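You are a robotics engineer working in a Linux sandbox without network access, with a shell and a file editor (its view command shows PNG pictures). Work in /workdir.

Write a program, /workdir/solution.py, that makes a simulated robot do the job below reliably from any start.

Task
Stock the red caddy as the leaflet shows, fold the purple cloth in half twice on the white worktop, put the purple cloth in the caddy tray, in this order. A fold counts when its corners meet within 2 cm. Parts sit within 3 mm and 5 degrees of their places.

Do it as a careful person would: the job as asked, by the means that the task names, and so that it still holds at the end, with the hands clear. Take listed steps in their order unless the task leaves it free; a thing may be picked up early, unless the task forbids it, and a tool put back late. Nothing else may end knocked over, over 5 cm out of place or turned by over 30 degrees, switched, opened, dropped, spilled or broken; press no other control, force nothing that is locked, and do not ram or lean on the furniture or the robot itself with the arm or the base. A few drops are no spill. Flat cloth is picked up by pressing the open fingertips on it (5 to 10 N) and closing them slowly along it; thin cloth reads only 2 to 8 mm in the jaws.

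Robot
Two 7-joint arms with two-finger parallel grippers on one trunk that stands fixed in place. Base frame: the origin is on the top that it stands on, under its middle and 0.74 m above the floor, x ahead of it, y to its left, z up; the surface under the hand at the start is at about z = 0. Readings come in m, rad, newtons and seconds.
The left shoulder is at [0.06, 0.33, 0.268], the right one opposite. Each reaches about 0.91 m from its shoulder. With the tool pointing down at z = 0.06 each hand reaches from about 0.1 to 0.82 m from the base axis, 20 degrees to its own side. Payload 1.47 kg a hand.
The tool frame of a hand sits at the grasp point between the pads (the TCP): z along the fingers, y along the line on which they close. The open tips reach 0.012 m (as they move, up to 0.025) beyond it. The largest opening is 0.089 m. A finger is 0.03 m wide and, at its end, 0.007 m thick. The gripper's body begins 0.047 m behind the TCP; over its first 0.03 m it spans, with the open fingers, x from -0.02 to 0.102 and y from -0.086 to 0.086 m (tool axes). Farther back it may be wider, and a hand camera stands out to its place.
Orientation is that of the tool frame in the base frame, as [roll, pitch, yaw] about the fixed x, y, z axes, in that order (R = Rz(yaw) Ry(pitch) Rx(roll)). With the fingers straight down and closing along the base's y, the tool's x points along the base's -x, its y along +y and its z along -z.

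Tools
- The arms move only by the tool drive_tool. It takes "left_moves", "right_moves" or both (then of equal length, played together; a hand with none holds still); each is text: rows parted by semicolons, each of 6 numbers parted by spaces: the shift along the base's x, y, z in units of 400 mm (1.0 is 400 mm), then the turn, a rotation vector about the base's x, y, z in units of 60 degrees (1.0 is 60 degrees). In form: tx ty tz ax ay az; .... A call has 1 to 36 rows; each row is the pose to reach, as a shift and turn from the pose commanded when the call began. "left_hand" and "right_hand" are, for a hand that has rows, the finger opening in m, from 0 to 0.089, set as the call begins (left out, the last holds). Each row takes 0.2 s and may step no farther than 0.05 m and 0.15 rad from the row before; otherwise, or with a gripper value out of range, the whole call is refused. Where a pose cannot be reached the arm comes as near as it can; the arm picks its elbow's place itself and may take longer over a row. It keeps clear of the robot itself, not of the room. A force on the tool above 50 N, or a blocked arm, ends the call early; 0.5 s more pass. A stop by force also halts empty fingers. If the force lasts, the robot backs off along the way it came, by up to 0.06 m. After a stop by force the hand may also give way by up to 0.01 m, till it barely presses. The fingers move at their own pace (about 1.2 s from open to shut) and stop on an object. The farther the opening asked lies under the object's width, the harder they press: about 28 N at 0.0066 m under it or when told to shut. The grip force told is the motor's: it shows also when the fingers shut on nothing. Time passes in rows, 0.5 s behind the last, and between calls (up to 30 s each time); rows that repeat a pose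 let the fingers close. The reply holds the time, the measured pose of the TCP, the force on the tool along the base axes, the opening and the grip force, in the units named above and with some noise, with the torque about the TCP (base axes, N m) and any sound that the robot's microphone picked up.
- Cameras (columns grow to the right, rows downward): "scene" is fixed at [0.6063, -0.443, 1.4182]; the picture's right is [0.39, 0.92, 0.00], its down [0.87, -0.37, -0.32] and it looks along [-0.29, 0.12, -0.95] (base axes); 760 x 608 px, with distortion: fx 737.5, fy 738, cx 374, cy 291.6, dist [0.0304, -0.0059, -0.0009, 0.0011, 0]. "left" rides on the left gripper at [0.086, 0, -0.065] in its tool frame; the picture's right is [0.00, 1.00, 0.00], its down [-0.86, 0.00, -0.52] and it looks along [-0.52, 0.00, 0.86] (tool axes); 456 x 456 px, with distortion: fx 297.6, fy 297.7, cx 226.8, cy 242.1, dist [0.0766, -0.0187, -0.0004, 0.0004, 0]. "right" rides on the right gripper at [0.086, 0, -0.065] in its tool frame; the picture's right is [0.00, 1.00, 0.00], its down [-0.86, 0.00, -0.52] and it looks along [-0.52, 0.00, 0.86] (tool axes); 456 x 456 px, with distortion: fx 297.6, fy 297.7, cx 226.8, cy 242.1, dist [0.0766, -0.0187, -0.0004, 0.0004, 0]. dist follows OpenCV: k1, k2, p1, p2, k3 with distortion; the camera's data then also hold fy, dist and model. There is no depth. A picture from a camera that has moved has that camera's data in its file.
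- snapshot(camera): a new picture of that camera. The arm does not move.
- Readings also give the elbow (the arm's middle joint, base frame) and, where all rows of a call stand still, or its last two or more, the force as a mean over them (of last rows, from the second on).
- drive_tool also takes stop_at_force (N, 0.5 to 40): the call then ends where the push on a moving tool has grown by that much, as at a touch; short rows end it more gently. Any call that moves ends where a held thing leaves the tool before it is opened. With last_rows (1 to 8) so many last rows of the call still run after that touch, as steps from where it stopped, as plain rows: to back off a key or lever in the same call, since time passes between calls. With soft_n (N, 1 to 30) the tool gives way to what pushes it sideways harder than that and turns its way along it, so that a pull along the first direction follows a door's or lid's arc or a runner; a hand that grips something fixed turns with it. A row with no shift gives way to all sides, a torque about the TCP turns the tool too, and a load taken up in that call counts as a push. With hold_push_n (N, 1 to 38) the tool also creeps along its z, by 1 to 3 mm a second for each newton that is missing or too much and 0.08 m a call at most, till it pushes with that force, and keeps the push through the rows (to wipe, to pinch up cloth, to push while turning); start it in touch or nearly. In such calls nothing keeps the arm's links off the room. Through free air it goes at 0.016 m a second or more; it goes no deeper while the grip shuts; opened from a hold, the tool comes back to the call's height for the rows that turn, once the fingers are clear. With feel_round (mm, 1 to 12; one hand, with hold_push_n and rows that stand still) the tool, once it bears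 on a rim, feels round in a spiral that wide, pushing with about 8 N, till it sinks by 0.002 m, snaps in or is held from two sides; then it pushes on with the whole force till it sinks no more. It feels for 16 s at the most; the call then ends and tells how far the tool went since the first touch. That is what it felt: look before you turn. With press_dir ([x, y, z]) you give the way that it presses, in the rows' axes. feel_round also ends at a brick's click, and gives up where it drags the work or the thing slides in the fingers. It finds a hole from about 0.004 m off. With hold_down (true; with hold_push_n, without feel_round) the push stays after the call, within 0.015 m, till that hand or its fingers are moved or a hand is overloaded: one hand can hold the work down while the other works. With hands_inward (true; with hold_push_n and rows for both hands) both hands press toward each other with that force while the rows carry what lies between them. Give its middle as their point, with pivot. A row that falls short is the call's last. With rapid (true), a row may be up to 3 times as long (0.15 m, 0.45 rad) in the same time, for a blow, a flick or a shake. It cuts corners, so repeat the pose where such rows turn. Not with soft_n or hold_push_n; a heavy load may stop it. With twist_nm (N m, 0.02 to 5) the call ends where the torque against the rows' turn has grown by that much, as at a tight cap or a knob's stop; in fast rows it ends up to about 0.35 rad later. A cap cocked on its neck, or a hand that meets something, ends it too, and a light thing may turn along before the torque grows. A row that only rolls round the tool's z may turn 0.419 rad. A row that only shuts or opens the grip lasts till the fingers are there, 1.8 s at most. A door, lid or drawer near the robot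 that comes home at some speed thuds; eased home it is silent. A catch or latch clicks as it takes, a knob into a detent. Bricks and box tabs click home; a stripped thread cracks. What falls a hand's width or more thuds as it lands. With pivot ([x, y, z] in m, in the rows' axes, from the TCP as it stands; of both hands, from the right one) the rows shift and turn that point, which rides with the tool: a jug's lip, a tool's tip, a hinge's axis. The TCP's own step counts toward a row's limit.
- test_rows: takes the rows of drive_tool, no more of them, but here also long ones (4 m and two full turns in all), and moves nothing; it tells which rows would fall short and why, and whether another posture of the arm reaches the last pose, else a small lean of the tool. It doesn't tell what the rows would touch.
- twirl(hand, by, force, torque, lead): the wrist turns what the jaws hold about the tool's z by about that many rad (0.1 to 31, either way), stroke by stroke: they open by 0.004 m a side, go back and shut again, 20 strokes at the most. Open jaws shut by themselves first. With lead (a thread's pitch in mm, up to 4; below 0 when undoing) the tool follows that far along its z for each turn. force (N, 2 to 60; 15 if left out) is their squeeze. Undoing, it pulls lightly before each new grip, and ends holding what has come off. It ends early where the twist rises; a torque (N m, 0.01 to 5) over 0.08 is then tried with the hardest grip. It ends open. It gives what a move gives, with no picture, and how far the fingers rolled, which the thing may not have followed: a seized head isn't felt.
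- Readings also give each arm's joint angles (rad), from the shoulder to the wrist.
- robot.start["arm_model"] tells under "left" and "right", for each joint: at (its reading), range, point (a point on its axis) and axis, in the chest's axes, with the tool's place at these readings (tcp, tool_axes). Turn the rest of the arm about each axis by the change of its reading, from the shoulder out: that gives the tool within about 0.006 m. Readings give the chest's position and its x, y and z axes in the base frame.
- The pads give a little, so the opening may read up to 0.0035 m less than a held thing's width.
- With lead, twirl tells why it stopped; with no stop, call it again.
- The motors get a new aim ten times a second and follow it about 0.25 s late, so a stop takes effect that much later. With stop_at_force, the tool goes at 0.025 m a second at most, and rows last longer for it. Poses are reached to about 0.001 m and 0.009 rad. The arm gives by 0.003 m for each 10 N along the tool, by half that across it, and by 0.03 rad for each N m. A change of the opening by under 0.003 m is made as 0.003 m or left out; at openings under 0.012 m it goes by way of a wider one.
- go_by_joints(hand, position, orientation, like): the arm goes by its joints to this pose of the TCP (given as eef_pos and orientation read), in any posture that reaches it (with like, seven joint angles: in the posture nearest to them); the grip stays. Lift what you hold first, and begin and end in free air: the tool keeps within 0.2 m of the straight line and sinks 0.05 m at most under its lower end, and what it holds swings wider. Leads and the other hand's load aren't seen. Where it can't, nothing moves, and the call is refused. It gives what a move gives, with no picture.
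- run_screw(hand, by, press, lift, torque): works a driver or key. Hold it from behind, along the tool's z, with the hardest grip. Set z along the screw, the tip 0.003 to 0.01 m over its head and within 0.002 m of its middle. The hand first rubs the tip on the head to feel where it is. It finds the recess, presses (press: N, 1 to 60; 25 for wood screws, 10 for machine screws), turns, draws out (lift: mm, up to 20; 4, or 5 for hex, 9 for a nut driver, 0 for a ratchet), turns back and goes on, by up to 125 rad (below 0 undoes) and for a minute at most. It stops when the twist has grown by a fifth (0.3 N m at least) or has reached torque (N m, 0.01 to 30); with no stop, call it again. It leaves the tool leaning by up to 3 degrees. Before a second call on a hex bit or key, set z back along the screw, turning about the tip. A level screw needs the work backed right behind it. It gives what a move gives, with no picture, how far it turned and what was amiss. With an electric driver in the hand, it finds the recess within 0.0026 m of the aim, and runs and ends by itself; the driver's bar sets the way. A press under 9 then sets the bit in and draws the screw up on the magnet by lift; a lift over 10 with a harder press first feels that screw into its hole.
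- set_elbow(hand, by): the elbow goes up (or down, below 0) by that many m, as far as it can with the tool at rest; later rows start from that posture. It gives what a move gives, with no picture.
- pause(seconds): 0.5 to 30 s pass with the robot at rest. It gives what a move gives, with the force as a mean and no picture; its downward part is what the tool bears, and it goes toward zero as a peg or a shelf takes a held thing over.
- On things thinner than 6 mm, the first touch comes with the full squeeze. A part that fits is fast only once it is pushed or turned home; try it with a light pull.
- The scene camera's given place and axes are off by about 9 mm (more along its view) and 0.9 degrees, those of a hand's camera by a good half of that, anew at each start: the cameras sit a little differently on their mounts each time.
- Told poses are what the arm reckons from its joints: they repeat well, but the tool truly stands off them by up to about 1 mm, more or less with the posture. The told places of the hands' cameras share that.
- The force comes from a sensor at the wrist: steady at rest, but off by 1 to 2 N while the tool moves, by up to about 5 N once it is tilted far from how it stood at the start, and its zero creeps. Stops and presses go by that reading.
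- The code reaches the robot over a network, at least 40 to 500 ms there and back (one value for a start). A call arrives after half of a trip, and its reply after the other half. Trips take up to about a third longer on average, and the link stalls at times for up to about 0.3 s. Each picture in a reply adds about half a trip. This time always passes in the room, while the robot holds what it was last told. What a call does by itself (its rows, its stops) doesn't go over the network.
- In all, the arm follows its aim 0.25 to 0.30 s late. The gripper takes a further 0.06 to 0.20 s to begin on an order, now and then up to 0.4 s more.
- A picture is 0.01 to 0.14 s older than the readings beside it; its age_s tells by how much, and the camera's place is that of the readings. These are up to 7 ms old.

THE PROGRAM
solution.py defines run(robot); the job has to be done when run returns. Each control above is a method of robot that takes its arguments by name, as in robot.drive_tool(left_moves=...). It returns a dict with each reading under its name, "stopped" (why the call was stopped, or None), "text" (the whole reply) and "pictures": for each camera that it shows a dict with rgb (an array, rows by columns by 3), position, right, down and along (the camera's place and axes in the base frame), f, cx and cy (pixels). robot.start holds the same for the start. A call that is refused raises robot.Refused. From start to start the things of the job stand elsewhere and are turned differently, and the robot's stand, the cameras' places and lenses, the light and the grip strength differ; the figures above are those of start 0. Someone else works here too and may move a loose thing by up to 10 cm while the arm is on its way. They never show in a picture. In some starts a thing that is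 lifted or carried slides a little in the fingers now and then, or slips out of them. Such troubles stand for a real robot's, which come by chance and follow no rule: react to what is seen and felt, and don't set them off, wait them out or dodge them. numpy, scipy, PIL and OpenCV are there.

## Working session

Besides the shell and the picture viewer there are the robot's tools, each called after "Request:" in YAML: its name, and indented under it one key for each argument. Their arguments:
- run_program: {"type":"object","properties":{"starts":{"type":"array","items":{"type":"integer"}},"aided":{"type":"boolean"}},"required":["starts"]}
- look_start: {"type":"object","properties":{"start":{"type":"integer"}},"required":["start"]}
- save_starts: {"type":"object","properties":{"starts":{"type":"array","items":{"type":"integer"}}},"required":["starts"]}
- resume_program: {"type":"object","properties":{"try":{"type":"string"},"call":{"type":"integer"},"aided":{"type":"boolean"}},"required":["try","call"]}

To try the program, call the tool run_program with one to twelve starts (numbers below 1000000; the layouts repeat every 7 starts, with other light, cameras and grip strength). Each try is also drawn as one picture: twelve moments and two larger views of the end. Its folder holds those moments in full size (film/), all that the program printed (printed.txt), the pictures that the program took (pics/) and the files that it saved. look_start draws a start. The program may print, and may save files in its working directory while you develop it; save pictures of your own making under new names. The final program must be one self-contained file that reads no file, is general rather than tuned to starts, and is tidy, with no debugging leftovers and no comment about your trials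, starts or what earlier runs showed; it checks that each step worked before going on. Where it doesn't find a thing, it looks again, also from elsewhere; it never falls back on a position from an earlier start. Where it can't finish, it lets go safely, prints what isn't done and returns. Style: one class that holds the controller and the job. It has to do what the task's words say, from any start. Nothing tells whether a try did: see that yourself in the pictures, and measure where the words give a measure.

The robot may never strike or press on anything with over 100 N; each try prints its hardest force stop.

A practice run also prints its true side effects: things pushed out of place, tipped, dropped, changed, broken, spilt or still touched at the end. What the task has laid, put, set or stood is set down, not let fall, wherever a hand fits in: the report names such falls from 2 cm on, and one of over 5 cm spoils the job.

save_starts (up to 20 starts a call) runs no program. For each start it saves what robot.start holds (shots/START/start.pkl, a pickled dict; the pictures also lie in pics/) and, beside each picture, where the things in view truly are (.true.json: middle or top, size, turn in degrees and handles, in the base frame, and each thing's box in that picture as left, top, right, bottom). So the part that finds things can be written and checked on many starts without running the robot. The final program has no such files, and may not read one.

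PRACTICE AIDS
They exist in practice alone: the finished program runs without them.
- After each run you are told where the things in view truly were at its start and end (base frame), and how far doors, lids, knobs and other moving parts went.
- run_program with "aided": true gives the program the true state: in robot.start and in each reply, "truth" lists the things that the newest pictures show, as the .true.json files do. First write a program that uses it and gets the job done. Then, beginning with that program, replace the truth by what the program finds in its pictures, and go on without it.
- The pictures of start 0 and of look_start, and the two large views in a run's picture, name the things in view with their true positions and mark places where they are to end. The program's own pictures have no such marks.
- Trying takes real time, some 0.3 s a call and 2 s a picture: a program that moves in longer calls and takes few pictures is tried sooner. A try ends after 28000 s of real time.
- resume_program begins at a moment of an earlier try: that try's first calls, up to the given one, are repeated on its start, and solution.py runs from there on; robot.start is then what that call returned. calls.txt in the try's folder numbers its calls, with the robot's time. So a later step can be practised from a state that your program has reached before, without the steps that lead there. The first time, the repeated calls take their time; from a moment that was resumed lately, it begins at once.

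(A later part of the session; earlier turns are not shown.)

```bash
cd /workdir; cat src/00_head.py src/20_motion.py
```

```text
"""Stocks the caddy, folds the cloth in half twice and lays it in the caddy's tray."""
from types import SimpleNamespace

import cv2
import numpy as np
from scipy import ndimage
from scipy.optimize import least_squares
from scipy.sparse import coo_matrix, csgraph
from scipy.spatial.distance import cdist
from scipy.spatial.transform import Rotation

HANDS = ("left", "right")
UP = np.array([0.0, 0.0, 1.0])

# The kit in the leaflet's order. `profile` is a part's outline as (radius, height) from foot to top, `lines`
# the circles that show on it, `paint` its colours as (colour, from, to), `grip` its width in the jaws, `depth`
# how far under its top it is taken, `seat` its socket's place along the caddy's row, `ring` that socket's rim.
CAN = dict(profile=[(0.024, 0.0), (0.026, 0.0018), (0.026, 0.098), (0.025, 0.102), (0.025, 0.130), (0.021, 0.134)],
           lines=[(0.026, 0.0958), (0.026, 0.0995), (0.025, 0.102)], grip=0.052, depth=0.024, ring=0.029)
PARTS = [
    SimpleNamespace(name="cleaner can", paint=[("blue", 0.0, 0.094), ("blue", 0.1, 0.13)], seat=-0.0985, **CAN),
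    SimpleNamespace(name="dye can", paint=[("red", 0.0, 0.094), ("red", 0.1, 0.13)], seat=-0.0375, **CAN),
    SimpleNamespace(name="developer can", paint=[("white", 0.0, 0.094), ("white", 0.1, 0.13)], seat=0.0615, **CAN),
    SimpleNamespace(name="lamp", paint=[("yellow", 0.0, 0.068), ("black", 0.076, 0.104)], seat=0.012,
                    profile=[(0.0138, 0.0), (0.0138, 0.077), (0.017, 0.077), (0.017, 0.101), (0.014, 0.104)],
                    lines=[(0.017, 0.077)], grip=0.034, depth=0.009, ring=0.017),
    SimpleNamespace(name="crayon", paint=[("green", 0.0, 0.068), ("white", 0.072, 0.086)], seat=0.1095,
                    profile=[(0.012, 0.0), (0.012, 0.0675), (0.009, 0.071), (0.008, 0.071), (0.008, 0.082), (0.004, 0.086)],
                    lines=[(0.008, 0.071)], grip=0.024, depth=0.005, ring=0.015),
]
HUES = {"red": (-22, 16, 0.35), "yellow": (28, 64, 0.45), "green": (85, 170, 0.25),
        "blue": (190, 236, 0.3), "purple": (243, 305, 0.16)}    # from hue, to hue, least saturation
RIM_Z = 0.0415          # the sockets' rims, above the worktop
FLOOR_Z = 0.004         # the floor of the sockets and of the tray
HEAP_Z = 0.062          # the crumpled cloth is no higher than this
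TRAY = (0.039, 0.257, -0.130, 0.130)    # the tray in the caddy's own axes, from the middle of the row
# Upright posts (x, y, radius, top) that the hand keeps off: the mast's bracket, and what stands taller.
BRACKET = (0.045, 0.0, 0.03, 0.104)
TALL = [(-0.005, 0.0, 0.03, 1.0), (0.06, 0.33, 0.055, 1.0), (0.06, -0.33, 0.055, 1.0)] + [
    (-0.14, y, 0.06, 0.3) for y in np.arange(-0.45, 0.0, 0.05)]
WORKTOP = ((-0.15, -0.885), (0.407, 0.405))     # the part of the robot's worktop that the hands get at
JAWS_OPEN = 0.089
CAMERA_AT = np.array([0.086, 0.0, -0.065])                                       # in the tool frame
CAMERA_AXES = np.array([[0, 1, 0], [-0.8556, 0, -0.5177], [-0.5177, 0, 0.8556]])  # right, down, along


class Trouble(Exception):
    """A step did not work out."""


# ---------------------------------------------------------------- geometry

def unit(v):
    v = np.asarray(v, float)
    return v / np.maximum(np.linalg.norm(v, axis=-1, keepdims=True), 1e-12)


def heading(degrees):
    return np.array([np.cos(np.radians(degrees)), np.sin(np.radians(degrees)), 0.0])


def bearing(v):
    return float(np.degrees(np.arctan2(v[1], v[0])))


def wrap(degrees):
    return (degrees + 180.0) % 360.0 - 180.0


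def yaw_of(axes):
    """The way that the tool's camera side faces, whatever its lean."""
    return bearing(np.cross(axes[:, 1], -UP))


def at_height(p, z):
    return np.array([p[0], p[1], z], float)


def turn(vector):
    return Rotation.from_rotvec(vector).as_matrix()


def turn_between(axes, target):
    return Rotation.from_matrix(target @ axes.T).as_rotvec()


def tool(yaw, lean=0.0, toward=None):
    """Fingers down with the camera's side toward `yaw`, the wrist leaning toward `toward` (degrees)."""
    upright = np.column_stack([heading(yaw), heading(yaw - 90.0), -UP])
    return turn(np.radians(lean) * heading((yaw if toward is None else toward) + 90.0)) @ upright


def aimed(eye, target, side):
    """The tool pose that has its camera at `eye`, looking at `target`, the picture's top toward `side`."""
    along = unit(np.asarray(target, float) - eye)
    right = unit(np.cross(along, heading(side)))
    axes = Rotation.from_matrix(np.column_stack([right, np.cross(along, right), along]) @ CAMERA_AXES).as_matrix()
    return eye - axes @ CAMERA_AT, axes


def tip_reach(opening):
    """How far the fingertips stand beyond the grasp point."""
    return 0.025 - 0.013 * (opening / JAWS_OPEN) ** 2.3


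def hand_boxes(opening):
    """The hand as boxes (low corner, high corner) in the tool frame; the first six are the fingers."""
    half, tip = opening / 2, tip_reach(opening)
    finger = [((-0.016, half, tip - 0.02), (0.016, half + 0.009, tip)),
              ((-0.016, half, tip - 0.044), (0.016, half + 0.014, tip - 0.02)),
              ((-0.018, half, -0.06), (0.018, half + 0.04, tip - 0.044))]
    other = [((a[0], -b[1], a[2]), (b[0], -a[1], b[2])) for a, b in finger]
    body = [((-0.025, -0.052, -0.17), (0.036, 0.052, -0.047)),
            ((-0.06, -0.03, -0.12), (-0.025, 0.03, -0.085)),
            ((0.036, -0.02, -0.12), (0.112, 0.02, -0.062))]
    return np.array(finger + other + body)


def hand_points(opening):
    """Points spread through the hand, in the tool frame."""
    points = []
    for low, high in hand_boxes(opening):
        ticks = [np.linspace(a, b, int((b - a) / step) + 2) for a, b, step in zip(low, high, (0.006, 0.006, 0.015))]
        points.append(np.stack(np.meshgrid(*ticks), -1).reshape(-1, 3))
    return np.vstack(points)


def clearance(points, posts):
    """The least distance, up to 2 cm, from the points to upright posts (x, y, radius, top)."""
    posts = np.reshape(posts, (-1, 4))
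    gaps = [0.02]
    for top in np.unique(posts[:, 3]):
        low, some = points[points[:, 2] < top + 0.02], posts[posts[:, 3] == top]
        gaps.append(np.maximum(cdist(low[:, :2], some[:, :2]) - some[:, 2], low[:, 2:] - top).min(initial=0.02))
    return min(gaps)


def nearness(distance, within):
    """1 at no distance, falling smoothly to 0 at `within`."""
    return np.clip(1 - distance / within, 0.0, None) ** 2


def cheapest_way(grid, cost, start, goal):
    """A smooth line over a grid of places, from start to goal, along which the cost sums up least."""
    places, index = grid.reshape(-1, 3), np.arange(cost.size).reshape(cost.shape)
    pairs = [(index[1:], index[:-1]), (index[:, 1:], index[:, :-1]),
             (index[1:, 1:], index[:-1, :-1]), (index[1:, :-1], index[:-1, 1:])]
    one, other = (np.concatenate([pair[k].ravel() for pair in pairs]) for k in (0, 1))
    weights = np.linalg.norm(places[one] - places[other], axis=1) * (cost.flat[one] + cost.flat[other])
    first, last = (np.linalg.norm((places - end)[:, :2], axis=1).argmin() for end in (start, goal))
    toward = csgraph.dijkstra(coo_matrix((weights, (one, other)), (cost.size, cost.size)), False, last, True)[1]
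    cells = [first]
    while cells[-1] != last:
        cells.append(toward[cells[-1]])
    return np.vstack([start, ndimage.gaussian_filter1d(places[cells], 2, axis=0, mode="nearest")[2:-2], goal])


def height_of(part):
    return part.profile[-1][1]


def radius_at(part, height):
    radii, heights = np.transpose(part.profile)
    return np.interp(height, heights, radii, left=0.0, right=0.0)


def above_rim(part):
    """What shows of a seated part, as a part of its own that stands on the rim."""
    cut = RIM_Z - FLOOR_Z
    return SimpleNamespace(
        profile=[(radius_at(part, cut), 0.0)] + [(radius, z - cut) for radius, z in part.profile if z > cut],
        lines=[(radius, z - cut) for radius, z in part.lines],
        paint=[(colour, max(low - cut, 0.0), high - cut) for colour, low, high in part.paint])


def posts_of(part, foot, axis=UP):
    """Upright posts that together cover a part."""
    if axis[2] > 0.98:
        return [(foot[0], foot[1], radius, foot[2] + top) for radius, top in part.profile[1:]]
    middles = foot + np.outer(np.linspace(0.1, 0.9, 6) * height_of(part), axis)
    return [(x, y, part.grip * 0.6, z + part.grip / 2) for x, y, z in middles]


def part_points(part, foot, axis):
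    """Points round a part's foot and top."""
    first = unit(np.cross(axis, UP if abs(axis[2]) < 0.7 else heading(0)))
    angles = np.radians(np.arange(0, 360, 30))[:, None]
    circle = part.grip / 2 * (np.cos(angles) * first + np.sin(angles) * np.cross(axis, first))
    return np.vstack([foot + share * height_of(part) * axis + circle for share in (0.0, 0.5, 1.0)])


def on_caddy(caddy, across, along, z):
    """A point given in the caddy's own axes; `caddy` is (x, y, yaw) of the middle of its row."""
    return at_height(caddy, z) + np.multiply.outer(across, heading(caddy[2])) \
        + np.multiply.outer(along, heading(caddy[2] + 90.0))


class Job:
    """Drives the two arms through the whole job."""

    def __init__(self, robot):
        self.robot = robot
        self.state = robot.start
        self.arms = robot.start["arm_model"]
        self.chest = np.array(robot.start["chest position"], float)
        self.aim = {hand: self.pose(hand) for hand in HANDS}
        self.mount = {hand: np.zeros(6) for hand in HANDS}
        self.caddy = None
        self.white = {hand: np.full(3, 200.0) for hand in HANDS}
        self.loose = {}
        self.held = None
        self.tried = []
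        self.heap = []
        self.stocked = []

    # ------------------------------------------------------------ the arms

    def pose(self, hand):
        return (np.array(self.state[hand + "_eef_pos"], float),
                Rotation.from_euler("xyz", self.state[hand + "_orientation"]).as_matrix())

    def opening(self, hand):
        return self.state[hand + "_width"]

    def base(self, hand):
        return at_height(self.chest + self.arms[hand]["point"][0], 0.0)

    def around(self, hand, degrees, radius, z):
        return at_height(self.base(hand) + radius * heading(degrees), z)

    def chain(self, hand, angles):
        """The tool's pose and every joint's point and axis at these joint angles."""
        arm = self.arms[hand]
        axes, shift, points, lines = np.eye(3), np.zeros(3), [], []
        for point, axis, change in zip(arm["point"], unit(arm["axis"]), np.subtract(angles, arm["at"])):
            points.append(axes @ (self.chest + point) + shift)
            lines.append(axes @ axis)
            step = turn(lines[-1] * change)
            axes, shift = step @ axes, step @ (shift - points[-1]) + points[-1]
        return (axes @ (self.chest + arm["tcp"]) + shift, axes @ np.transpose(arm["tool_axes"]),
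                np.array(points), np.array(lines))

    def posture(self, hand, position, axes):
        """Joint angles with the elbow up for a tool pose, and how far they miss it."""
        limits = np.array(self.arms[hand]["range"])
        sign = np.sign(self.arms[hand]["axis"][0][2])
        way = bearing(position - 0.247 * axes[:, 2] - self.base(hand))
        roll = wrap(way - yaw_of(axes))
        angles = np.array([np.radians(way) * sign, -0.3, 0.0, 2.0, 0.0, 1.4, np.radians(roll) * sign])
        for _ in range(60):
            now, now_axes, points, lines = self.chain(hand, angles)
            miss = np.r_[position - now, 0.3 * turn_between(now_axes, axes), -0.3 * angles[2]]
            if np.linalg.norm(miss) < 3e-4:
                break
            slope = np.vstack([np.cross(lines, now - points).T, 0.3 * lines.T, 0.3 * np.eye(7)[2]])
            step = np.linalg.solve(slope.T @ slope + 1e-4 * np.eye(7), slope.T @ miss)
            angles = np.clip(angles + step * min(1.0, 0.5 / np.abs(step).max()), limits[:, 0], limits[:, 1])
        return angles, float(np.linalg.norm(miss))

    def rows_text(self, hand, poses):
        start, start_axes = self.aim[hand]
        rows, before = [], np.zeros(3)
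        for position, axes in poses:
            vector = turn_between(start_axes, axes)
            before = min(vector, vector - 2 * np.pi * unit(vector), key=lambda v: np.linalg.norm(v - before))
            rows.append(" ".join(f"{v:.5f}" for v in np.r_[(position - start) / 0.4, before / np.radians(60)]))
        return "; ".join(rows)

    def reaches(self, hand, *poses):
        reply = self.robot.test_rows(**{hand + "_moves": self.rows_text(hand, poses)})
        return "short" not in reply["text"]

    def drive(self, ways, step=0.045, jaws=None, rest=0, **options):
        """Takes each hand through its poses, together; returns why the motion was stopped, if it was."""
        rows = {hand: [self.aim[hand]] for hand in ways}
        for goals in zip(*ways.values()):
            legs = {}
            for hand, (position, axes) in zip(ways, goals):
                start, start_axes = rows[hand][-1]
                legs[hand] = (start, position - start, start_axes, turn_between(start_axes, axes))
            count = max(1, *(int(np.ceil(max(np.linalg.norm(shift) / step, np.linalg.norm(vector) / 0.14)))
                             for _, shift, _, vector in legs.values()))
            for hand, (start, shift, start_axes, vector) in legs.items():
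                rows[hand] += [(start + shift * s, turn(vector * s) @ start_axes)
                               for s in np.arange(1, count + 1) / count]
        rows = {hand: poses[1:] + poses[-1:] * rest for hand, poses in rows.items()}
        for first in range(0, len(next(iter(rows.values()))), 36):
            call = {hand + "_moves": self.rows_text(hand, poses[first:first + 36]) for hand, poses in rows.items()}
            call.update({hand + "_hand": float(width) for hand, width in (jaws or {}).items()})
            self.state = self.robot.drive_tool(**call, **options)
            for hand, poses in rows.items():
                self.aim[hand] = poses[first:first + 36][-1]
                if self.state["stopped"] or "hold_push_n" in options:
                    self.aim[hand] = self.pose(hand)
            if self.state["stopped"]:
                break
        return self.state["stopped"]

    def move(self, hand, *poses, jaws=None, **options):
        return self.drive({hand: poses}, jaws=None if jaws is None else {hand: jaws}, **options)

    def shift(self, hand, by, **options):
        return self.move(hand, (self.aim[hand][0] + by, self.aim[hand][1]), **options)

    def set_jaws(self, hand, width):
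        return self.move(hand, self.aim[hand], jaws=width)

    def arrived(self, hand, position, within=0.004):
        return np.linalg.norm(self.pose(hand)[0] - position) < within

    def swing(self, hand, position, axes):
        """Goes by the joints, through free air, into the elbow-up posture for this pose."""
        like = self.posture(hand, position, axes)[0]
        try:
            self.state = self.robot.go_by_joints(
                hand=hand, position=position.tolist(), like=like.tolist(),
                orientation=Rotation.from_matrix(axes).as_euler("xyz").tolist())
        except self.robot.Refused:
            return False
        there = not self.state["stopped"] and self.arrived(hand, position)
        self.aim[hand] = (position, axes) if there else self.pose(hand)
        return there

    def along(self, hand, line, axes, step):
        """Even poses along a line, seen from above, that come to `axes` without winding up the wrist."""
        start, start_axes = self.aim[hand]
        rolls = [wrap(yaw_of(a) - bearing(p - self.base(hand))) for p, a in ((start, start_axes), (line[-1], axes))]
        leans = [turn_between(tool(0), turn(-np.radians(yaw_of(a)) * UP) @ a) for a in (start_axes, axes)]
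        covered = np.r_[0.0, np.cumsum(np.linalg.norm(np.diff(line[:, :2], axis=0), axis=1) + 1e-6)]
        count = int(max(covered[-1] / step, abs(rolls[1] - rolls[0]) / 7, np.linalg.norm(leans[1] - leans[0]) / 0.12))
        poses = []
        for s in np.arange(1, count + 1) / (count + 1):
            position = np.array([np.interp(s * covered[-1], covered, line[:, 0]),
                                 np.interp(s * covered[-1], covered, line[:, 1]), np.interp(s, (0, 1), line[[0, -1], 2])])
            yaw = bearing(position - self.base(hand)) + np.interp(s, (0, 1), rolls)
            poses.append((position, turn(np.radians(yaw) * UP) @ turn(leans[0] + s * (leans[1] - leans[0])) @ tool(0)))
        return poses + [(line[-1], axes)]

    def park(self, hand):
        """Turns an arm straight out to its own side, where it is least in the other's way."""
        way = 90.0 if hand == "left" else -90.0
        return self.swing(hand, self.around(hand, way, 0.52, 0.32), tool(way))

    def look(self, hand):
        """A new picture from a hand's camera, with the camera's corrected place."""
        picture = self.robot.snapshot(camera=hand)["pictures"][hand]
        return view_of(picture, self.mount[hand], self.opening(hand), self.white[hand])

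    def look_from(self, hand, eye, target, side):
        """A view from this place, or None if the arm can't get its camera there."""
        return self.look(hand) if self.swing(hand, *aimed(np.array(eye, float), target, side)) else None
```

```bash
cd /workdir; cat src/10_vision.py | sed -n 1,130p; cat dev/dbg.py dev/pics.py mkc.sh
```

```text
# ---------------------------------------------------------------- pictures

def view_of(picture, mount, opening, white):
    """A hand camera's picture, balanced to the worktop's `white`, with its lens and corrected place."""
    told_axes = Rotation.from_matrix(np.column_stack([picture[k] for k in ("right", "down", "along")])).as_matrix()
    view = SimpleNamespace(
        rgb=np.asarray(picture["rgb"], np.float32) / np.float32(white),
        focal=np.array([picture["f"], picture["fy"]]), middle=np.array([picture["cx"], picture["cy"]]),
        dist=np.array(picture["dist"], float), told=(np.array(picture["position"], float), told_axes))
    remount(view, mount)
    covered = np.zeros(view.rgb.shape[:2], np.uint8)
    for low, high in hand_boxes(opening)[:6]:
        corners = np.stack(np.meshgrid(*zip(low, high)), -1).reshape(-1, 3)
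        pixels = project(view, view.told[0] + (corners - CAMERA_AT) @ CAMERA_AXES.T @ told_axes.T)
        cv2.fillConvexPoly(covered, cv2.convexHull(pixels.astype(np.int32)), 1)
    view.free = cv2.dilate(covered, np.ones((11, 11), np.uint8)) == 0
    view.free[[0, 1, -2, -1], :] = view.free[:, [0, 1, -2, -1]] = False
    hue, tint, light = cv2.split(cv2.cvtColor(cv2.GaussianBlur(view.rgb, (0, 0), 0.8), cv2.COLOR_RGB2HSV))
    view.masks = {name: ((hue - low) % 360 < high - low) & (tint > least) & (light > 0.1)
                  for name, (low, high, least) in HUES.items()}
    view.masks["black"] = (light < 0.42) & (tint < 0.45)
    view.masks["white"] = (light > 0.4) & (tint < 0.3) & ~view.masks["purple"]
    return view


def remount(view, mount):
    """Sets a view's camera off its told place by `mount`: a shift and a turn in the camera's axes."""
    view.eye = view.told[0] + view.told[1] @ mount[:3]
    view.axes = view.told[1] @ turn(mount[3:])


def project(view, points):
    ahead = (points - view.eye) @ view.axes
    depth = np.maximum(ahead[..., 2], 1e-3)
    x, y = np.clip(ahead[..., 0] / depth, -9, 9), np.clip(ahead[..., 1] / depth, -9, 9)
    k1, k2, p1, p2 = view.dist[:4]
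    square = np.minimum(x * x + y * y, 1.6)
    gain = 1 + k1 * square + k2 * square ** 2
    return np.stack([x * gain + 2 * p1 * x * y + p2 * (square + 2 * x * x),
                     y * gain + 2 * p2 * x * y + p1 * (square + 2 * y * y)], -1) * view.focal + view.middle


def pick(image, pixels):
    """The image's nearest values at the pixels; beyond its border, the border's."""
    column = np.clip(np.rint(pixels[..., 0]), 0, image.shape[1] - 1).astype(np.intp)
    row = np.clip(np.rint(pixels[..., 1]), 0, image.shape[0] - 1).astype(np.intp)
    return image[row, column]


def sample(image, pixels):
    """The image's interpolated values at a two-dimensional array of pixels."""
    return cv2.remap(np.asarray(image, np.float32), pixels.astype(np.float32), None, cv2.INTER_LINEAR,
                     borderMode=cv2.BORDER_REPLICATE)


def plan_grid(low, high, step, z):
    """Level points: x grows with the row and y with the column."""
    x, y = np.meshgrid(np.arange(low[0], high[0], step), np.arange(low[1], high[1], step), indexing="ij")
    return np.dstack([x, y, np.full_like(x, z)])


def white_of(view):
    """The colour of the bare worktop in a view that shows enough of it."""
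    pixels = project(view, plan_grid((0.0, -0.8), (0.38, 0.38), 0.01, 0.0))
    colours = pick(view.rgb, pixels)[pick(view.free, pixels)]
    plain = colours[colours.min(1) > 0.62 * colours.max(1)]
    return np.median(plain[plain.sum(1) >= np.percentile(plain.sum(1), 50)], axis=0)


def peak(curves):
    """Where each row is highest, to a fraction of a step, and how high."""
    best = np.clip(curves.argmax(1), 1, curves.shape[1] - 2)
    before, top, after = (curves[np.arange(len(curves)), best + k] for k in (-1, 0, 1))
    return best + np.clip(0.5 * (before - after) / np.minimum(before - 2 * top + after, -1e-9), -1, 1), top


def across(view, points, tangents):
    """The pixels of points on curves, and the curves' normals in the picture."""
    pixels = project(view, points)
    along = unit(project(view, points + 1e-3 * tangents) - pixels)
    return pixels, np.stack([along[..., 1], -along[..., 0]], -1)


# ---------------------------------------------------------------- the caddy

def rough_caddy(view):
    """(x, y, yaw) of the caddy from its red tray beside its dark row of sockets, or None."""
    step = 0.006
    grid = plan_grid((-0.2, -0.6), (0.6, 0.6), step, 0.025)
    pixels = project(view, grid)
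    red, dark, white = (np.float32(pick(view.masks[name] & view.free, pixels)) for name in ("red", "black", "white"))
    offsets = plan_grid((-0.3, -0.3), (0.301, 0.301), step, 0.0)
    best = (0.0, None)
    for yaw in range(-180, 180, 4):
        x, y = offsets @ heading(yaw), np.abs(offsets @ heading(yaw + 90))
        tray = np.float32((x > TRAY[0]) & (x < TRAY[1]) & (y < TRAY[3]))
        row = np.float32((np.abs(x) < TRAY[0]) & (y < TRAY[3]))
        score = sum(cv2.filter2D(image, -1, kernel, borderType=cv2.BORDER_CONSTANT)
                    for image, kernel in ((red - white, tray), (dark - white - red / 2, row))) / tray.sum()
        at = np.unravel_index(score.argmax(), score.shape)
        if score[at] > best[0]:
            best = (score[at], np.r_[grid[at][:2], yaw])
    return best[1] if best[0] > 0.5 else None


def rim_points(caddy, parts, out=0.0):
    """Points on the sockets' rims (or `out` beyond them), except where neighbouring rims touch."""
    angles = np.radians([a for a in range(0, 360, 6) if abs(a % 180 - 90) > 22])
    return np.concatenate([on_caddy(caddy, np.multiply.outer(np.cos(angles), part.ring + out),
                                    part.seat + np.multiply.outer(np.sin(angles), part.ring + out), RIM_Z)
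                           for part in parts])


def match_rims(view, caddy, parts, spread):
    """The caddy's place, within `spread` of the given one, at which the rims show best; and how well."""
    grid = plan_grid(caddy[:2] - 0.2, caddy[:2] + 0.2, 0.001, RIM_Z)
    pixels = project(view, grid)
    light = cv2.GaussianBlur(sample(view.rgb.max(2), pixels), (0, 0), 0.8)
    ridge = cv2.morphologyEx(light, cv2.MORPH_TOPHAT, cv2.getStructuringElement(cv2.MORPH_ELLIPSE, (7, 7)))
    ridge = np.minimum(ridge / 0.12, 1.0) * pick(view.free, pixels)
    shifts = plan_grid((-spread, -spread), (spread, spread), 0.001, 0.0).reshape(-1, 3)
    best = (-1.0, None)
    for yaw in caddy[2] + np.arange(-400 * spread, 400 * spread + 0.1, 1.0):
        cells = (rim_points(np.r_[caddy[:2], yaw], parts) + shifts[:, None] - grid[0, 0]) / 0.001
        scores = pick(ridge, cells[..., 1::-1]).mean(1)
        if scores.max() > best[0]:
            best = (scores.max(), np.r_[caddy[:2] + shifts[scores.argmax(), :2], yaw])
    return best[1], best[0]



import pickle, time
np.set_printoptions(precision=4, suppress=True, linewidth=170)
class Spy:
    """wraps the robot: saves every picture with the state, logs stops"""
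    def __init__(s,robot,verbose=False):
        s._r=robot; s.Refused=robot.Refused; s.start=dict(robot.start); s.start.setdefault('arm_model',MODEL); s.last=s.start; s.n=0; s.tag=''; s.truth={}; s.verbose=verbose; s.t0=time.time(); s.limit=1e9
        s.note(s.start)
    def note(s,r):
        for t in r.get('truth') or []: s.truth[t['name']]=t
    def __getattr__(s,name):
        f=getattr(s._r,name)
        def call(**kw):
            if time.time()-s.t0>s.limit: raise TimeoutError('dev limit')
            try: r=f(**kw)
            except s.Refused as x:
                print('  REFUSED',name,str(x)[:150]); raise
            if name=='snapshot':
                s.note(r); c=kw['camera']; d=dict(r['pictures'][c]); d['truth']=r.get('truth'); d['tag']=s.tag; d['hand']=c
                d['state']={k:v for k,v in s.last.items() if k not in('pictures','text','truth','arm_model')}
                d['extra']=s.extra() if 'extra' in s.__dict__ else None
                pickle.dump(d,open(f's{s.n:03d}_{c}.pkl','wb')); s.n+=1
            elif name!='test_rows':
                s.last=r
                far='out of reach' in r['text']
                if far or (r['stopped'] and 'stop_at_force' not in kw) or s.verbose:
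                    for h in HANDS:
                        if h+'_moves' in kw or kw.get('hand')==h: print(f"  [{r['time_s']:.1f}] {s.tag} {name} {h} {np.array(r[h+'_eef_pos'])} w {r[h+'_width']} F {r[h+'_ft_force']} q {np.round(r[h+'_joint angles'],2)} {'SHORT' if far else ''} {r['stopped'] or ''}")
                for l in r['text'].split('\n'):
                    if any(k in l.lower() for k in('sound','thud','heard','microphone')): print(f"  [{r['time_s']:.1f}] SOUND",l[:200])
            return r
        return call
import builtins
_logf=[None]
def print(*a,**k):
    if _logf[0] is None: _logf[0]=open('log.txt','w')
    builtins.print(*a,**k,file=_logf[0]); _logf[0].flush()
def brief(v):
    if isinstance(v,SimpleNamespace): return getattr(v,'name','view')
    if isinstance(v,np.ndarray): return str(np.round(v,4)).replace('\n','') if v.shape!=(3,3) else 'yaw%.0f/z%s'%(bearing(np.cross(v[:,1],-UP)),np.round(v[:,2],2)) if v.size<10 else 'arr'
    if isinstance(v,(tuple,list)): return '('+', '.join(brief(x) for x in v)+')' if len(v)<6 else '[%d]'%len(v)
    if isinstance(v,float): return '%.4f'%v
    return str(v)[:60]
def trace(j,spy,names):
    spy.extra=lambda:dict(mount=dict(j.mount),white=dict(j.white),caddy=j.caddy)
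    for n in names:
        def mk(n,f):
            def g(*a,**k):
                old=spy.tag; spy.tag=n
                try: r=f(*a,**k)
                except Trouble as e:
                    print(f"[{spy.last['time_s']:.0f}] {n} TROUBLE {str(e)[:90]}"); raise
                finally: spy.tag=old
                print(f"[{spy.last['time_s']:.0f} s{spy.n-1}] {n}",' '.join(brief(x) for x in a if isinstance(x,(SimpleNamespace,str)))[:30],'->',brief(r) if not(isinstance(r,np.ndarray) and r.size>12) else 'arr')
                if n=='survey': print('   ',{k:brief(v) for k,v in j.loose.items()})
                return r
            return g
        setattr(j,n,mk(n,getattr(j,n)))
import sys,glob,pickle,numpy as np,cv2
# usage: pics.py cols scale run:idx run:idx ...
cols=int(sys.argv[1]); sc=float(sys.argv[2]); ims=[]
for a in sys.argv[3:]:
    if a.endswith(('.png','.jpg')): im=cv2.imread(a); lab=a[-18:]
    else:
        r,i=a.split(':'); f=glob.glob('/workdir/runs/%s/s%03d_*.pkl'%(r,int(i)))[0]; p=pickle.load(open(f,'rb')); im=np.ascontiguousarray(np.array(p['rgb'])[...,::-1]); lab='%s %s %s'%(r[-7:],i,p['tag'])
    im=cv2.resize(im,None,fx=sc*456/im.shape[0],fy=sc*456/im.shape[0],interpolation=cv2.INTER_AREA); cv2.putText(im,lab,(3,12),0,0.4,(0,255,255),1); ims.append(im)
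h=max(i.shape[0] for i in ims); w=max(i.shape[1] for i in ims); o=np.zeros((h*((len(ims)-1)//cols+1),w*cols,3),np.uint8)
for k,i in enumerate(ims): o[k//cols*h:k//cols*h+i.shape[0],k%cols*w:k%cols*w+i.shape[1]]=i
cv2.imwrite('/workdir/v/a.png',o)
#!/bin/bash
cd /workdir; ./mk.sh src/00_head.py src/10_vision.py $(ls src/15_*.py 2>/dev/null) src/20_motion.py src/30_stock.py $(ls src/40_*.py 2>/dev/null) dev/model.py dev/cals.py dev/dbg.py dev/cl.py "$@"; python3 -c "import solution"
```

```bash
cd /workdir; cat src/30_stock.py
```

```text
    # ------------------------------------------------------------ the caddy

    def search_caddy(self, hand):
        """Looks from one place after another till the caddy shows; returns that view."""
        for eye, side in (((0.42, 0.08, 0.36), -15), ((0.40, -0.12, 0.40), -30), ((0.42, 0.22, 0.40), 15),
                          ((0.45, 0.0, 0.50), 0)):
            view = self.look_from(hand, eye, at_height(eye - 0.2 * heading(side), 0.0), side)
            if view is None:
                continue
            self.white[hand] = self.white[hand] * white_of(view)
            view = self.look(hand)
            place = rough_caddy(view)
            if place is not None:
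                self.caddy = place
                return view
        raise Trouble("the caddy was not found")

    def calibrate(self, hand):
        """Finds the caddy, and from its rims seen from several sides how the hand's camera truly sits."""
        for height in (0.24, 0.28, 0.21):
            self.mount[hand] = np.zeros(6)
            views = [self.search_caddy(hand)]
            row = on_caddy(self.caddy, 0.0, 0.0, RIM_Z)
            for across_row, along_row, lower in ((0.18, 0.14, 0.0), (0.11, 0.0, 0.03), (0.12, -0.16, 0.0)):
                eye = on_caddy(self.caddy, across_row, along_row, height - lower)
                views.append(self.look_from(hand, eye, row, bearing(eye - row)))
            fit = fit_caddy([view for view in views if view is not None], self.caddy, PARTS)
            self.shift(hand, UP * (0.28 - self.aim[hand][0][2]))
            if fit is not None and fit[2] < 0.4:
                self.mount[hand], self.caddy = fit[:2]
                return
        raise Trouble("the caddy's sockets could not be measured")

    def refind_caddy(self, part=None):
        """Finds the caddy anew from over its tray, whatever stands in it or is held."""
        eye = on_caddy(self.caddy, 0.2, 0.0, 0.33)
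        self.glide(*aimed(eye, on_caddy(self.caddy, 0.06, 0.0, 0.0), self.caddy[2]), part, within=0.05)
        view = self.look("right")
        place, score = match_rims(view, self.caddy, PARTS, 0.004)
        if score < 0.3:
            place = rough_caddy(view)
            if place is None:
                raise Trouble("the caddy is not where it was")
            place = match_rims(view, place, PARTS, 0.02)[0]
        refitted = refit_caddy(view, place, PARTS, self.hidden_in(view, part))
        self.caddy = place if refitted is None else refitted

    def hidden_in(self, view, part):
        """The pixels that the stocked parts and the held one hide."""
        position, axes = self.pose("right")
        hidden = np.zeros_like(view.free)
        for other in self.stocked:
            hidden |= covered_by(view, above_rim(other), at_height(self.seat(other), RIM_Z), UP)
        if part is not None:
            hidden |= covered_by(view, part, position + axes @ self.held[0], axes @ self.held[1])
        return hidden

    def seat(self, part):
        return on_caddy(self.caddy, 0.0, part.seat, FLOOR_Z)

    def in_caddy(self, places, out):
        """Whether places lie over the caddy, no farther than `out` from its row toward the tray."""
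        across_row, along_row, _ = np.transpose((places - at_height(self.caddy, 0.0)) @ tool(self.caddy[2]))
        return (across_row > -TRAY[0]) & (across_row < out) & (np.abs(along_row) < TRAY[3])

    def obstacles(self, but=None):
        """Posts for the parts, wherever they are, and for the caddy's walls and its row."""
        posts = [BRACKET]
        for part in PARTS:
            if part in self.stocked:
                posts += posts_of(part, self.seat(part))
            elif part is not but and part.name in self.loose:
                posts += posts_of(part, *self.loose[part.name])
        along, out = np.arange(TRAY[2], TRAY[3] + 0.004, 0.007), np.arange(-TRAY[0], TRAY[1], 0.007)
        walls = [(x, y) for x in (-TRAY[0], 0.0, TRAY[0] - 0.002, TRAY[1] + 0.002) for y in along]
        walls += [(x, y) for x in out for y in (TRAY[2] - 0.002, TRAY[3] + 0.002)]
        return posts + [(*on_caddy(self.caddy, x, y, 0.0)[:2], 0.003, RIM_Z) for x, y in walls]

    # ------------------------------------------------------------ finding the parts

    def survey(self, wide):
        """Looks over the worktop from several sides and notes where the loose parts are."""
        places = [(-20, 0.40), (-45, 0.40), (-70, 0.40), (-95, 0.40)]
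        if wide:
            places = [(68, 0.66), (52, 0.55), (35, 0.45), (8, 0.40)] + places
        self.shift("right", UP * max(0.25 - self.aim["right"][0][2], 0.0), jaws=JAWS_OPEN)
        views = [self.look("right") for way, radius in places
                 if self.swing("right", self.around("right", way, radius, 0.3), tool(way))]
        grid = plan_grid(WORKTOP[0], WORKTOP[1] if wide else (WORKTOP[1][0], -0.1), 0.004, 0.0).reshape(-1, 3)
        for x, y, radius, _ in TALL:
            grid = grid[np.hypot(grid[:, 0] - x, grid[:, 1] - y) > radius + 0.01]
        on_row = grid[self.in_caddy(grid, TRAY[0])] + UP * RIM_Z
        coarse = plan_grid(*WORKTOP, 0.015, 0.015).reshape(-1, 3)
        purple, shown = (sum(pick(view.free & mask, project(view, coarse)) for view, mask in zip(views, masks))
                         for masks in ([view.masks["purple"] for view in views], [True] * len(views)))
        self.heap = [(x, y, 0.012, HEAP_Z) for x, y, _ in coarse[purple > 0.5 * shown]]
        self.loose = {}
        for part in sorted(PARTS, key=lambda p: p.paint[0][0] == "white"):
            if part in self.stocked:
                pose = (self.seat(part), UP)
            else:
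                *pose, score = best_pose(views, part, *standing_poses(np.vstack([grid, on_row])))
                if wide and score < 0.5:
                    *lying, lying_score = best_pose(views, part, *lying_poses(part, grid[::2], (0.002, 0.022), 15))
                    pose, score = (lying, lying_score) if lying_score > score else (pose, score)
                if score < 0.25:
                    continue
                self.loose[part.name] = tuple(pose)
            for view in views:
                view.free &= ~(covered_by(view, part, *pose) & ~view.masks["white"])

    def refresh(self, view, wanted):
        """Checks the standing parts against a new view; returns whether the wanted one was seen."""
        seen = False
        for part in PARTS:
            foot, axis = self.loose.get(part.name, (None, None))
            if foot is None or axis[2] < 0.98 or not paint_share(view, part, foot[None], axis[None])[1][0]:
                continue
            for spread in (0.012, 0.125):
                places = plan_grid(foot[:2] - spread, foot[:2] + spread, 0.002, foot[2]).reshape(-1, 3)
                found, _, score = best_pose([view], part, *standing_poses(places))
                if score > 0.45:
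                    found = fit_part([view], part, lambda v: (found + np.r_[v, 0.0], UP), np.full(2, 0.01))[0]
                    self.loose[part.name] = (found, UP)
                    seen |= part is wanted
                    break
        return seen

    def measure_lying(self, part):
        """Looks at a fallen part from close by and from several sides; returns its foot and axis."""
        foot, axis = self.loose[part.name]
        middle = foot + axis * height_of(part) / 2
        out = middle - self.base("right")
        ahead = np.interp(np.hypot(*out[:2]), (0.12, 0.3), (0.22, 0.12))
        views = []
        for side in bearing(out) + np.array([-45, -10, 30, -75, -105, 60, -130]):
            if len(views) < 3:
                views += filter(None, [self.look_from("right", middle + ahead * heading(side) + UP * 0.27, middle, side)])
        if len(views) < 2:
            raise Trouble(f"the hand can't get a look at the fallen {part.name}")
        places = plan_grid(middle[:2] - 0.045, middle[:2] + 0.045, 0.004, 0.0).reshape(-1, 3)
        foot, axis, _ = best_pose(views, part, *lying_poses(part, places, np.arange(0.002, 0.045, 0.007), 10))
        floor = FLOOR_Z * self.in_caddy(middle, TRAY[1])
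        *pose, score = max((fit_lying(views, part, end, way, floor)
                            for end, way in ((foot, axis), (foot + axis * height_of(part), -axis))), key=lambda f: f[2])
        if score < 0.45:
            raise Trouble(f"the fallen {part.name} is not where it was")
        self.loose[part.name] = tuple(pose)
        return pose

    def measure_held(self, part, view):
        """Corrects the held part's foot and axis in the tool frame by a view."""
        if self.opening("right") < part.grip * 0.55:
            raise Trouble(f"the {part.name} slipped out of the hand")
        position, axes = self.pose("right")
        foot, axis = self.held
        pads = float((UP * 0.008 - foot) @ axis)
        slide, tilt, aside = (g.reshape(-1, 1) for g in np.meshgrid(
            np.arange(-0.004, 0.02, 0.0007), np.radians(np.arange(-5, 5.1, 0.5)), (-0.0008, 0.0, 0.0008)))
        sideways = np.cross((0, 1, 0), axis)
        tilted = unit(axis + tilt * sideways)
        feet = foot + pads * axis - (pads + slide) * tilted + aside * sideways
        foot, axis, _ = best_pose([view], part, position + feet @ axes.T, tilted @ axes.T)
        foot, axis, share = fit_part([view], part, bent(foot, axis, pads),
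                                     np.array([0.0005, 0.0005, 0.001, 0.01, 0.01]), reaches=(3, 2))
        if share > 0.4:
            self.held = (foot - position) @ axes, axis @ axes

    # ------------------------------------------------------------ handling the parts

    def route(self, goal):
        """A line for the right hand that keeps off its column, the worktop's edges and the parts that stand about."""
        start = self.aim["right"][0]
        if np.hypot(*(goal - start)[:2]) < 0.1:
            return np.array([start, goal])
        grid = plan_grid(*WORKTOP, 0.01, 0.0)
        cost = 1 + 30000 * nearness(np.linalg.norm(grid - self.base("right"), axis=2), 0.205)
        cost += 80 * nearness(np.minimum(grid[..., :2] - WORKTOP[0], WORKTOP[1] - grid[..., :2]).min(2), 0.2)
        for x, y, _, _ in TALL:
            cost += 300 * nearness(np.linalg.norm(grid - (x, y, 0), axis=2), 0.15)
        for foot in [foot for foot, _ in self.loose.values()] + [self.seat(part) for part in self.stocked]:
            cost += 60 * nearness(np.linalg.norm((grid - foot)[..., :2], axis=2), 0.12)
        cost += 30 * nearness(np.linalg.norm(grid - on_caddy(self.caddy, 0.0, TRAY[2], 0.0), axis=2), 0.14)
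        return cheapest_way(grid, cost, start, goal)

    def glide(self, position, axes, part=None, jaws=None, within=0.004):
        """Takes the right hand to a pose: up, across no higher than needed, and down; slowly if it holds a part."""
        points = hand_points(jaws or self.opening("right"))[::3]
        if part is not None:
            points = np.vstack([points, part_points(part, *self.held)])
        step = 0.035 if part is None else 0.016
        poses = [self.aim["right"]] + self.along("right", self.route(position), axes, step)
        posts = np.array(self.obstacles() + self.heap)
        heights = []
        for at, turned in poses:
            spread = points @ turned.T
            over = cdist(posts[:, :2], (at + spread)[:, :2]) < posts[:, 2:3] + 0.022
            heights.append(np.max(over * posts[:, 3:] - spread[:, 2]) + (0.035 if part is None else 0.02))
        heights = np.maximum(ndimage.maximum_filter1d(heights, 3), [at[2] for at, _ in poses])
        heights = np.max(heights - 0.02 * np.abs(np.subtract.outer(*[np.arange(len(poses))] * 2)), axis=1)
        path = [(at_height(at, z), turned) for (at, turned), z in zip(poses, heights)]
        if self.move("right", *path, (position, axes), step=step + 0.011, jaws=jaws, rest=1):
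            raise Trouble(self.state["stopped"])
        if not self.arrived("right", position, within):
            raise Trouble("the right hand could not get to its place")

    def best_grasp(self, options, opening, part):
        """Of (cost, position, axes) options, the cheapest that the arm reaches, with room for the fingers to close."""
        points = np.vstack([hand_points(opening), hand_points(min(opening, part.grip))])
        posts = [post for post in self.obstacles(but=part) + TALL if np.hypot(*(options[0][1][:2] - post[:2])) < 0.22]
        ranked = []
        for cost, position, axes in options:
            roll = wrap(bearing(position - self.base("right")) - yaw_of(axes))
            room = clearance(points @ axes.T + position, posts)
            cost += sum(nearness(np.linalg.norm(position - p) + 0.05 * np.linalg.norm(axes - a), 0.05) for p, a in self.tried)
            if room > 0.0015 and abs(roll) < 168:
                ranked.append((cost + abs(roll) / 900 - min(room, 0.012) / 0.02, position, axes))
        line = self.route(at_height(options[0][1], max(options[0][1][2] + 0.06, 0.2)))
        for _, position, axes in sorted(ranked, key=lambda option: option[0])[:16]:
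            if self.reaches("right", *self.along("right", line, axes, 0.035)[::-4][::-1], (position, axes), (line[-1], axes)):
                self.tried.append((position, axes))
                return position, axes
        return None

    def take(self, part, position, axes):
        """Lowers the open hand round a part and closes on it."""
        if self.move("right", (position, axes), step=0.01, stop_at_force=4, rest=1):
            raise Trouble(f"the hand met something on its way down to the {part.name}")
        self.set_jaws("right", 0.0)
        if not part.grip * 0.75 < self.opening("right") < part.grip + 0.002:
            raise Trouble(f"the {part.name} was not between the fingers")
        foot, axis = self.loose.pop(part.name)
        self.held = (foot - position) @ axes * (1, 0, 1), unit(axis @ axes * (1, 0, 1))

    def pick_standing(self, part):
        """Takes a standing part by its top."""
        opening = min(part.grip + 0.024, JAWS_OPEN)
        for _ in range(4):
            foot = self.loose[part.name][0]
            pads = foot + UP * (height_of(part) - part.depth - 0.008)
            out = foot - self.base("right")
            least = np.interp(np.hypot(*out[:2]), (0.11, 0.14, 0.2, 0.21), (20, 14, 7, 0))
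            options = []
            for lean in (least, least + 8, least + 16):
                for roll in range(-150, 151, 15) if lean == 0 else range(-30, 31, 15):
                    axes = tool(bearing(out) + roll, lean)
                    options.append((lean / 30 + abs(roll) / 600, pads - 0.008 * axes[:, 2], axes))
            grasp = self.best_grasp(options, opening, part)
            if grasp is None:
                raise Trouble(f"there is no room to take the {part.name}")
            position, axes = grasp
            above = at_height(position, foot[2] + height_of(part) + 0.045)
            self.glide(above + unit(out) * least / 700, axes, jaws=opening)
            if not self.refresh(self.look("right"), part):
                raise Trouble(f"the {part.name} is not where it was")
            moved = self.loose[part.name][0] - foot
            if np.linalg.norm(moved) < 0.008:
                self.move("right", (above + moved - UP * 0.01, axes))
                return self.take(part, position + moved, axes)
        raise Trouble(f"the {part.name} does not stay put")

    def carried_to(self, foot, axes, axis=UP):
        """The tool pose, turned as little as may be from `axes`, that has the held part at `foot` along `axis`."""
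        way = np.cross(axes @ self.held[1], axis)
        axes = turn(unit(way) * np.arctan2(np.linalg.norm(way), axes @ self.held[1] @ axis)) @ axes
        return foot - axes @ self.held[0], axes

    def let_go(self, part, gap, away):
        self.held = None
        self.set_jaws("right", min(part.grip + gap, JAWS_OPEN))
        self.shift("right", away, step=0.025)

    def set_in_tray(self, part):
        """Sets the held part down in the middle of the tray by touch: upright if the grasp allows, else on its side."""
        foot = on_caddy(self.caddy, 0.135, -0.02, FLOOR_Z)
        way = bearing(foot - self.base("right"))
        axes, axis = tool(way - 15, 30 * self.held[0][0] / height_of(part)), UP
        if self.held[1][2] > -0.5:
            camera_at_top = self.held[1][0] > 0
            axes, axis = tool(way - 145 * camera_at_top), heading(way + (-145 if camera_at_top else 180))
            foot = on_caddy(self.caddy, 0.16, 0.02, FLOOR_Z + part.grip / 2) - axis * height_of(part) / 2
        position, axes = self.carried_to(foot, axes, axis)
        self.glide(position + UP * 0.04, axes, part)
        self.measure_held(part, self.look("right"))
        position, axes = self.carried_to(foot, axes, axis)
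        self.move("right", (position + UP * 0.03, axes), (position - UP * 0.012, axes), step=0.004, stop_at_force=2)
        self.let_go(part, 0.03, -0.05 * axes[:, 2] + UP * 0.03)
        self.loose[part.name] = (foot, axis)

    def pick_lying(self, part, ways):
        """Takes a fallen part in an early one of these ways (height up it, yaw from its axis, lean, roll) that fits."""
        foot, axis = self.loose[part.name]
        for opening in (part.grip + 0.018, part.grip + 0.008):
            options = []
            for height, yaw, lean, roll in ways:
                axes = turn(axis * np.radians(roll)) @ tool(bearing(axis) + yaw, lean)
                lowest = (hand_points(part.grip) @ axes.T)[:, 2].min()
                depth = min(part.grip / 2 - 0.003, 0.014 + abs(lean) / 4000 + abs(roll) / 2000) + 0.012 * abs(axis[2])
                options.append((len(options) / 60,
                                foot + axis * height - axes[:, 2] * (depth + lowest) / axes[2, 2], axes))
            grasp = self.best_grasp(options, opening, part)
            if grasp is not None:
                self.glide(grasp[0] + UP * (part.grip + 0.015), grasp[1], jaws=opening)
                self.take(part, *grasp)
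                return True
        return False

    def roll_free(self, part):
        """Rolls a fallen part away from what it lies against, with the shut fingers on its back."""
        foot, axis = self.loose[part.name]
        posts, side = self.obstacles(but=part) + TALL, heading(bearing(axis) + 90)
        side = max(side, -side, key=lambda s: clearance(part_points(part, foot + 0.03 * s, axis), posts))
        top = foot + axis * height_of(part) * 0.45 + UP * (part.grip / 2 + tip_reach(0.0))
        options = [(abs(ahead), top + ahead * side, tool(bearing(side) + yaw))
                   for yaw in (0, 180) for ahead in (-0.005, 0.0, 0.005, 0.008)]
        grasp = self.best_grasp(options, 0.0, part)
        if grasp is None:
            raise Trouble(f"there is no room to get at the fallen {part.name}")
        self.glide(grasp[0] + UP * 0.02, grasp[1], jaws=0.0)
        self.shift("right", -UP * 0.028, step=0.002, stop_at_force=2)
        stroke = 2 * (0.013 - (grasp[0] - top) @ side)
        self.shift("right", np.zeros(3), hold_push_n=4, rest=3)
        self.shift("right", side * stroke, step=0.002, hold_push_n=4, rest=4)
        self.shift("right", UP * 0.02, step=0.004)
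        self.loose[part.name] = (foot + side * stroke / 2, axis)

    def stand_up(self, part):
        """Stands a fallen part up in the tray; where it lies awkwardly, it is first laid there the right way round."""
        length = height_of(part)
        for _ in range(5):
            foot, axis = self.measure_lying(part)
            hard = max(foot[2], foot[2] + axis[2] * length) < FLOOR_Z + part.grip / 2 + 0.003
            if hard and self.pick_lying(part, [(length * 0.76, 180, lean, 0) for lean in (-45, -38)]):
                return self.set_in_tray(part)
            if self.pick_lying(part, [(length * share, yaw, lean, roll)
                                      for lean, roll in ((0, 0), (0, 12), (0, -12), (20, 0), (-20, 0), (0, 24), (0, -24))
                                      for share in (0.5, 0.65, 0.35, 0.78) for yaw in (180, 0)]):
                self.set_in_tray(part)
            else:
                self.roll_free(part)
            self.shift("right", UP * max(0.22 - self.aim["right"][0][2], 0.0), jaws=JAWS_OPEN)
        raise Trouble(f"the fallen {part.name} could not be stood up")

    def socket_pose(self, part):
        """The tool pose that seats the held part, or holds it a few millimetres short where the hand needs that."""
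        options = []
        for yaw in range(-180, 180, 6):
            position, axes = self.carried_to(self.seat(part), tool(yaw))
            options += [(short / 0.015, position + UP * short, axes) for short in (0.0, 0.005, 0.01)]
        return self.best_grasp(options, part.grip + 0.008, part)

    def insert(self, part, position, axes):
        """Measures part and socket from beside the socket, then lowers the part into it."""
        short = round((position + axes @ self.held[0])[2] - FLOOR_Z, 4)
        refound = False
        for attempt in range(4):
            beside = self.carried_to(on_caddy(self.caddy, 0.065, part.seat, RIM_Z + 0.025), axes)
            if np.linalg.norm(beside[0] - self.aim["right"][0]) < 0.08:
                self.move("right", beside, step=0.016, rest=1)
            else:
                self.glide(*beside, part)
            view = self.look("right")
            self.measure_held(part, view)
            position, axes = self.pose("right")
            place = refit_caddy(view, self.caddy, PARTS, self.hidden_in(view, part))
            if place is not None:
                self.caddy = place
            elif not refound:
                refound = True
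                self.refind_caddy(part)
                continue
            drift = self.aim["right"][0] - position, turn_between(axes, self.aim["right"][1])
            position, axes = self.carried_to(self.seat(part), axes)
            position, axes = position + drift[0], turn(drift[1]) @ axes
            over = position + UP * (RIM_Z - FLOOR_Z + 0.012)
            if self.move("right", (over + UP * 0.008, axes), (over, axes), step=0.016, rest=1) \
                    or not self.arrived("right", over):
                raise Trouble(f"the {part.name} did not get over its socket")
            self.move("right", (position + UP * (short or -0.003), axes), step=0.005, stop_at_force=3, rest=1)
            if self.opening("right") < part.grip * 0.55:
                raise Trouble(f"the {part.name} slipped out of the hand")
            if attempt and (self.pose("right")[0] - position)[2] > 0.02:
                self.move("right", self.aim["right"], hold_push_n=8, feel_round=3, press_dir=[0, 0, -1], rest=2)
                self.move("right", (at_height(self.aim["right"][0], position[2] + short), axes),
                          step=0.005, stop_at_force=3)
            if (self.pose("right")[0] - position)[2] < 0.016:
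                self.let_go(part, 0.012, UP * max(0.185 - position[2], 0.06))
                return self.shift("right", 0.1 * heading(self.caddy[2] - 30))
            self.shift("right", UP * 0.02)
        raise Trouble(f"the {part.name} does not go into its socket")

    def is_seated(self, part):
        """Whether the part shows in its socket, seen from over the tray."""
        places = np.vstack([self.seat(part) + plan_grid((-0.003, -0.003), (0.0035, 0.0035), 0.001, rise).reshape(-1, 3)
                            for rise in RIM_Z - FLOOR_Z + np.arange(0.0, 0.045, 0.002)])
        for along_row in min(part.seat, 0.03) + np.array([0.0, -0.05]):
            eye = on_caddy(self.caddy, 0.19, along_row, 0.28)
            self.glide(*aimed(eye, self.seat(part) + UP * 0.02, bearing(eye - self.seat(part))), jaws=JAWS_OPEN, within=0.05)
            foot, _, score = best_pose([self.look("right")], above_rim(part), *standing_poses(places))
            if score > 0.4 and foot[2] < RIM_Z + 0.009:
                return True
        return False

    def stock_part(self, part):
        if part.name not in self.loose:
            raise Trouble(f"the {part.name} was not found")
        if self.loose[part.name][1][2] < 0.98:
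            self.stand_up(part)
        self.pick_standing(part)
        target = self.socket_pose(part)
        if target is None:
            self.set_in_tray(part)
            self.pick_standing(part)
            target = self.socket_pose(part)
        if target is None:
            raise Trouble(f"the hand has no room at the {part.name}'s socket")
        self.insert(part, *target)
        if not self.is_seated(part):
            raise Trouble(f"the {part.name} does not show in its socket")

    def free_hand(self, part):
        """After a mishap: sets down what the right hand still holds, and opens it."""
        self.shift("right", np.zeros(3), rest=4)
        if self.held is not None and self.opening("right") > part.grip * 0.55:
            try:
                self.set_in_tray(part)
            except Trouble:
                self.shift("right", -UP * 0.2 * (self.opening("right") > part.grip * 0.55), step=0.005, stop_at_force=2)
        self.let_go(part, 0.03, UP * 0.06)
        self.shift("right", UP * max(0.22 - self.aim["right"][0][2], 0.0))
        self.swing("right", self.around("right", 35, 0.4, 0.27), tool(35))

    def stock(self):
        self.survey(wide=False)
        for part in PARTS:
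            self.tried = []
            for attempt in range(9):
                try:
                    if attempt:
                        self.free_hand(part)
                        if self.is_seated(part):
                            break
                        self.survey(wide=True)
                    self.stock_part(part)
                    break
                except Trouble as trouble:
                    print(f"Trying again: {trouble}")
            else:
                raise Trouble(f"the {part.name} could not be stocked")
            self.loose.pop(part.name, None)
            self.stocked.append(part)
```

```bash
cd /workdir; ls runs/018_start27; python3 dev/pics.py 4 0.9 018_start27:0 018_start27:1 018_start27:2 018_start27:3 018_start27:4 018_start27:5 018_start27:6 018_start27:8 018_start27:9 && echo ok
```

```text
calls.txt
film
film.png
log.txt
pics
printed.txt
s000_scene.pkl
s001_right.pkl
s002_right.pkl
s003_right.pkl
s004_left.pkl
s005_left.pkl
s006_scene.pkl
s007_scene.pkl
s008_left.pkl
s009_right.pkl
solution.py
ok
```

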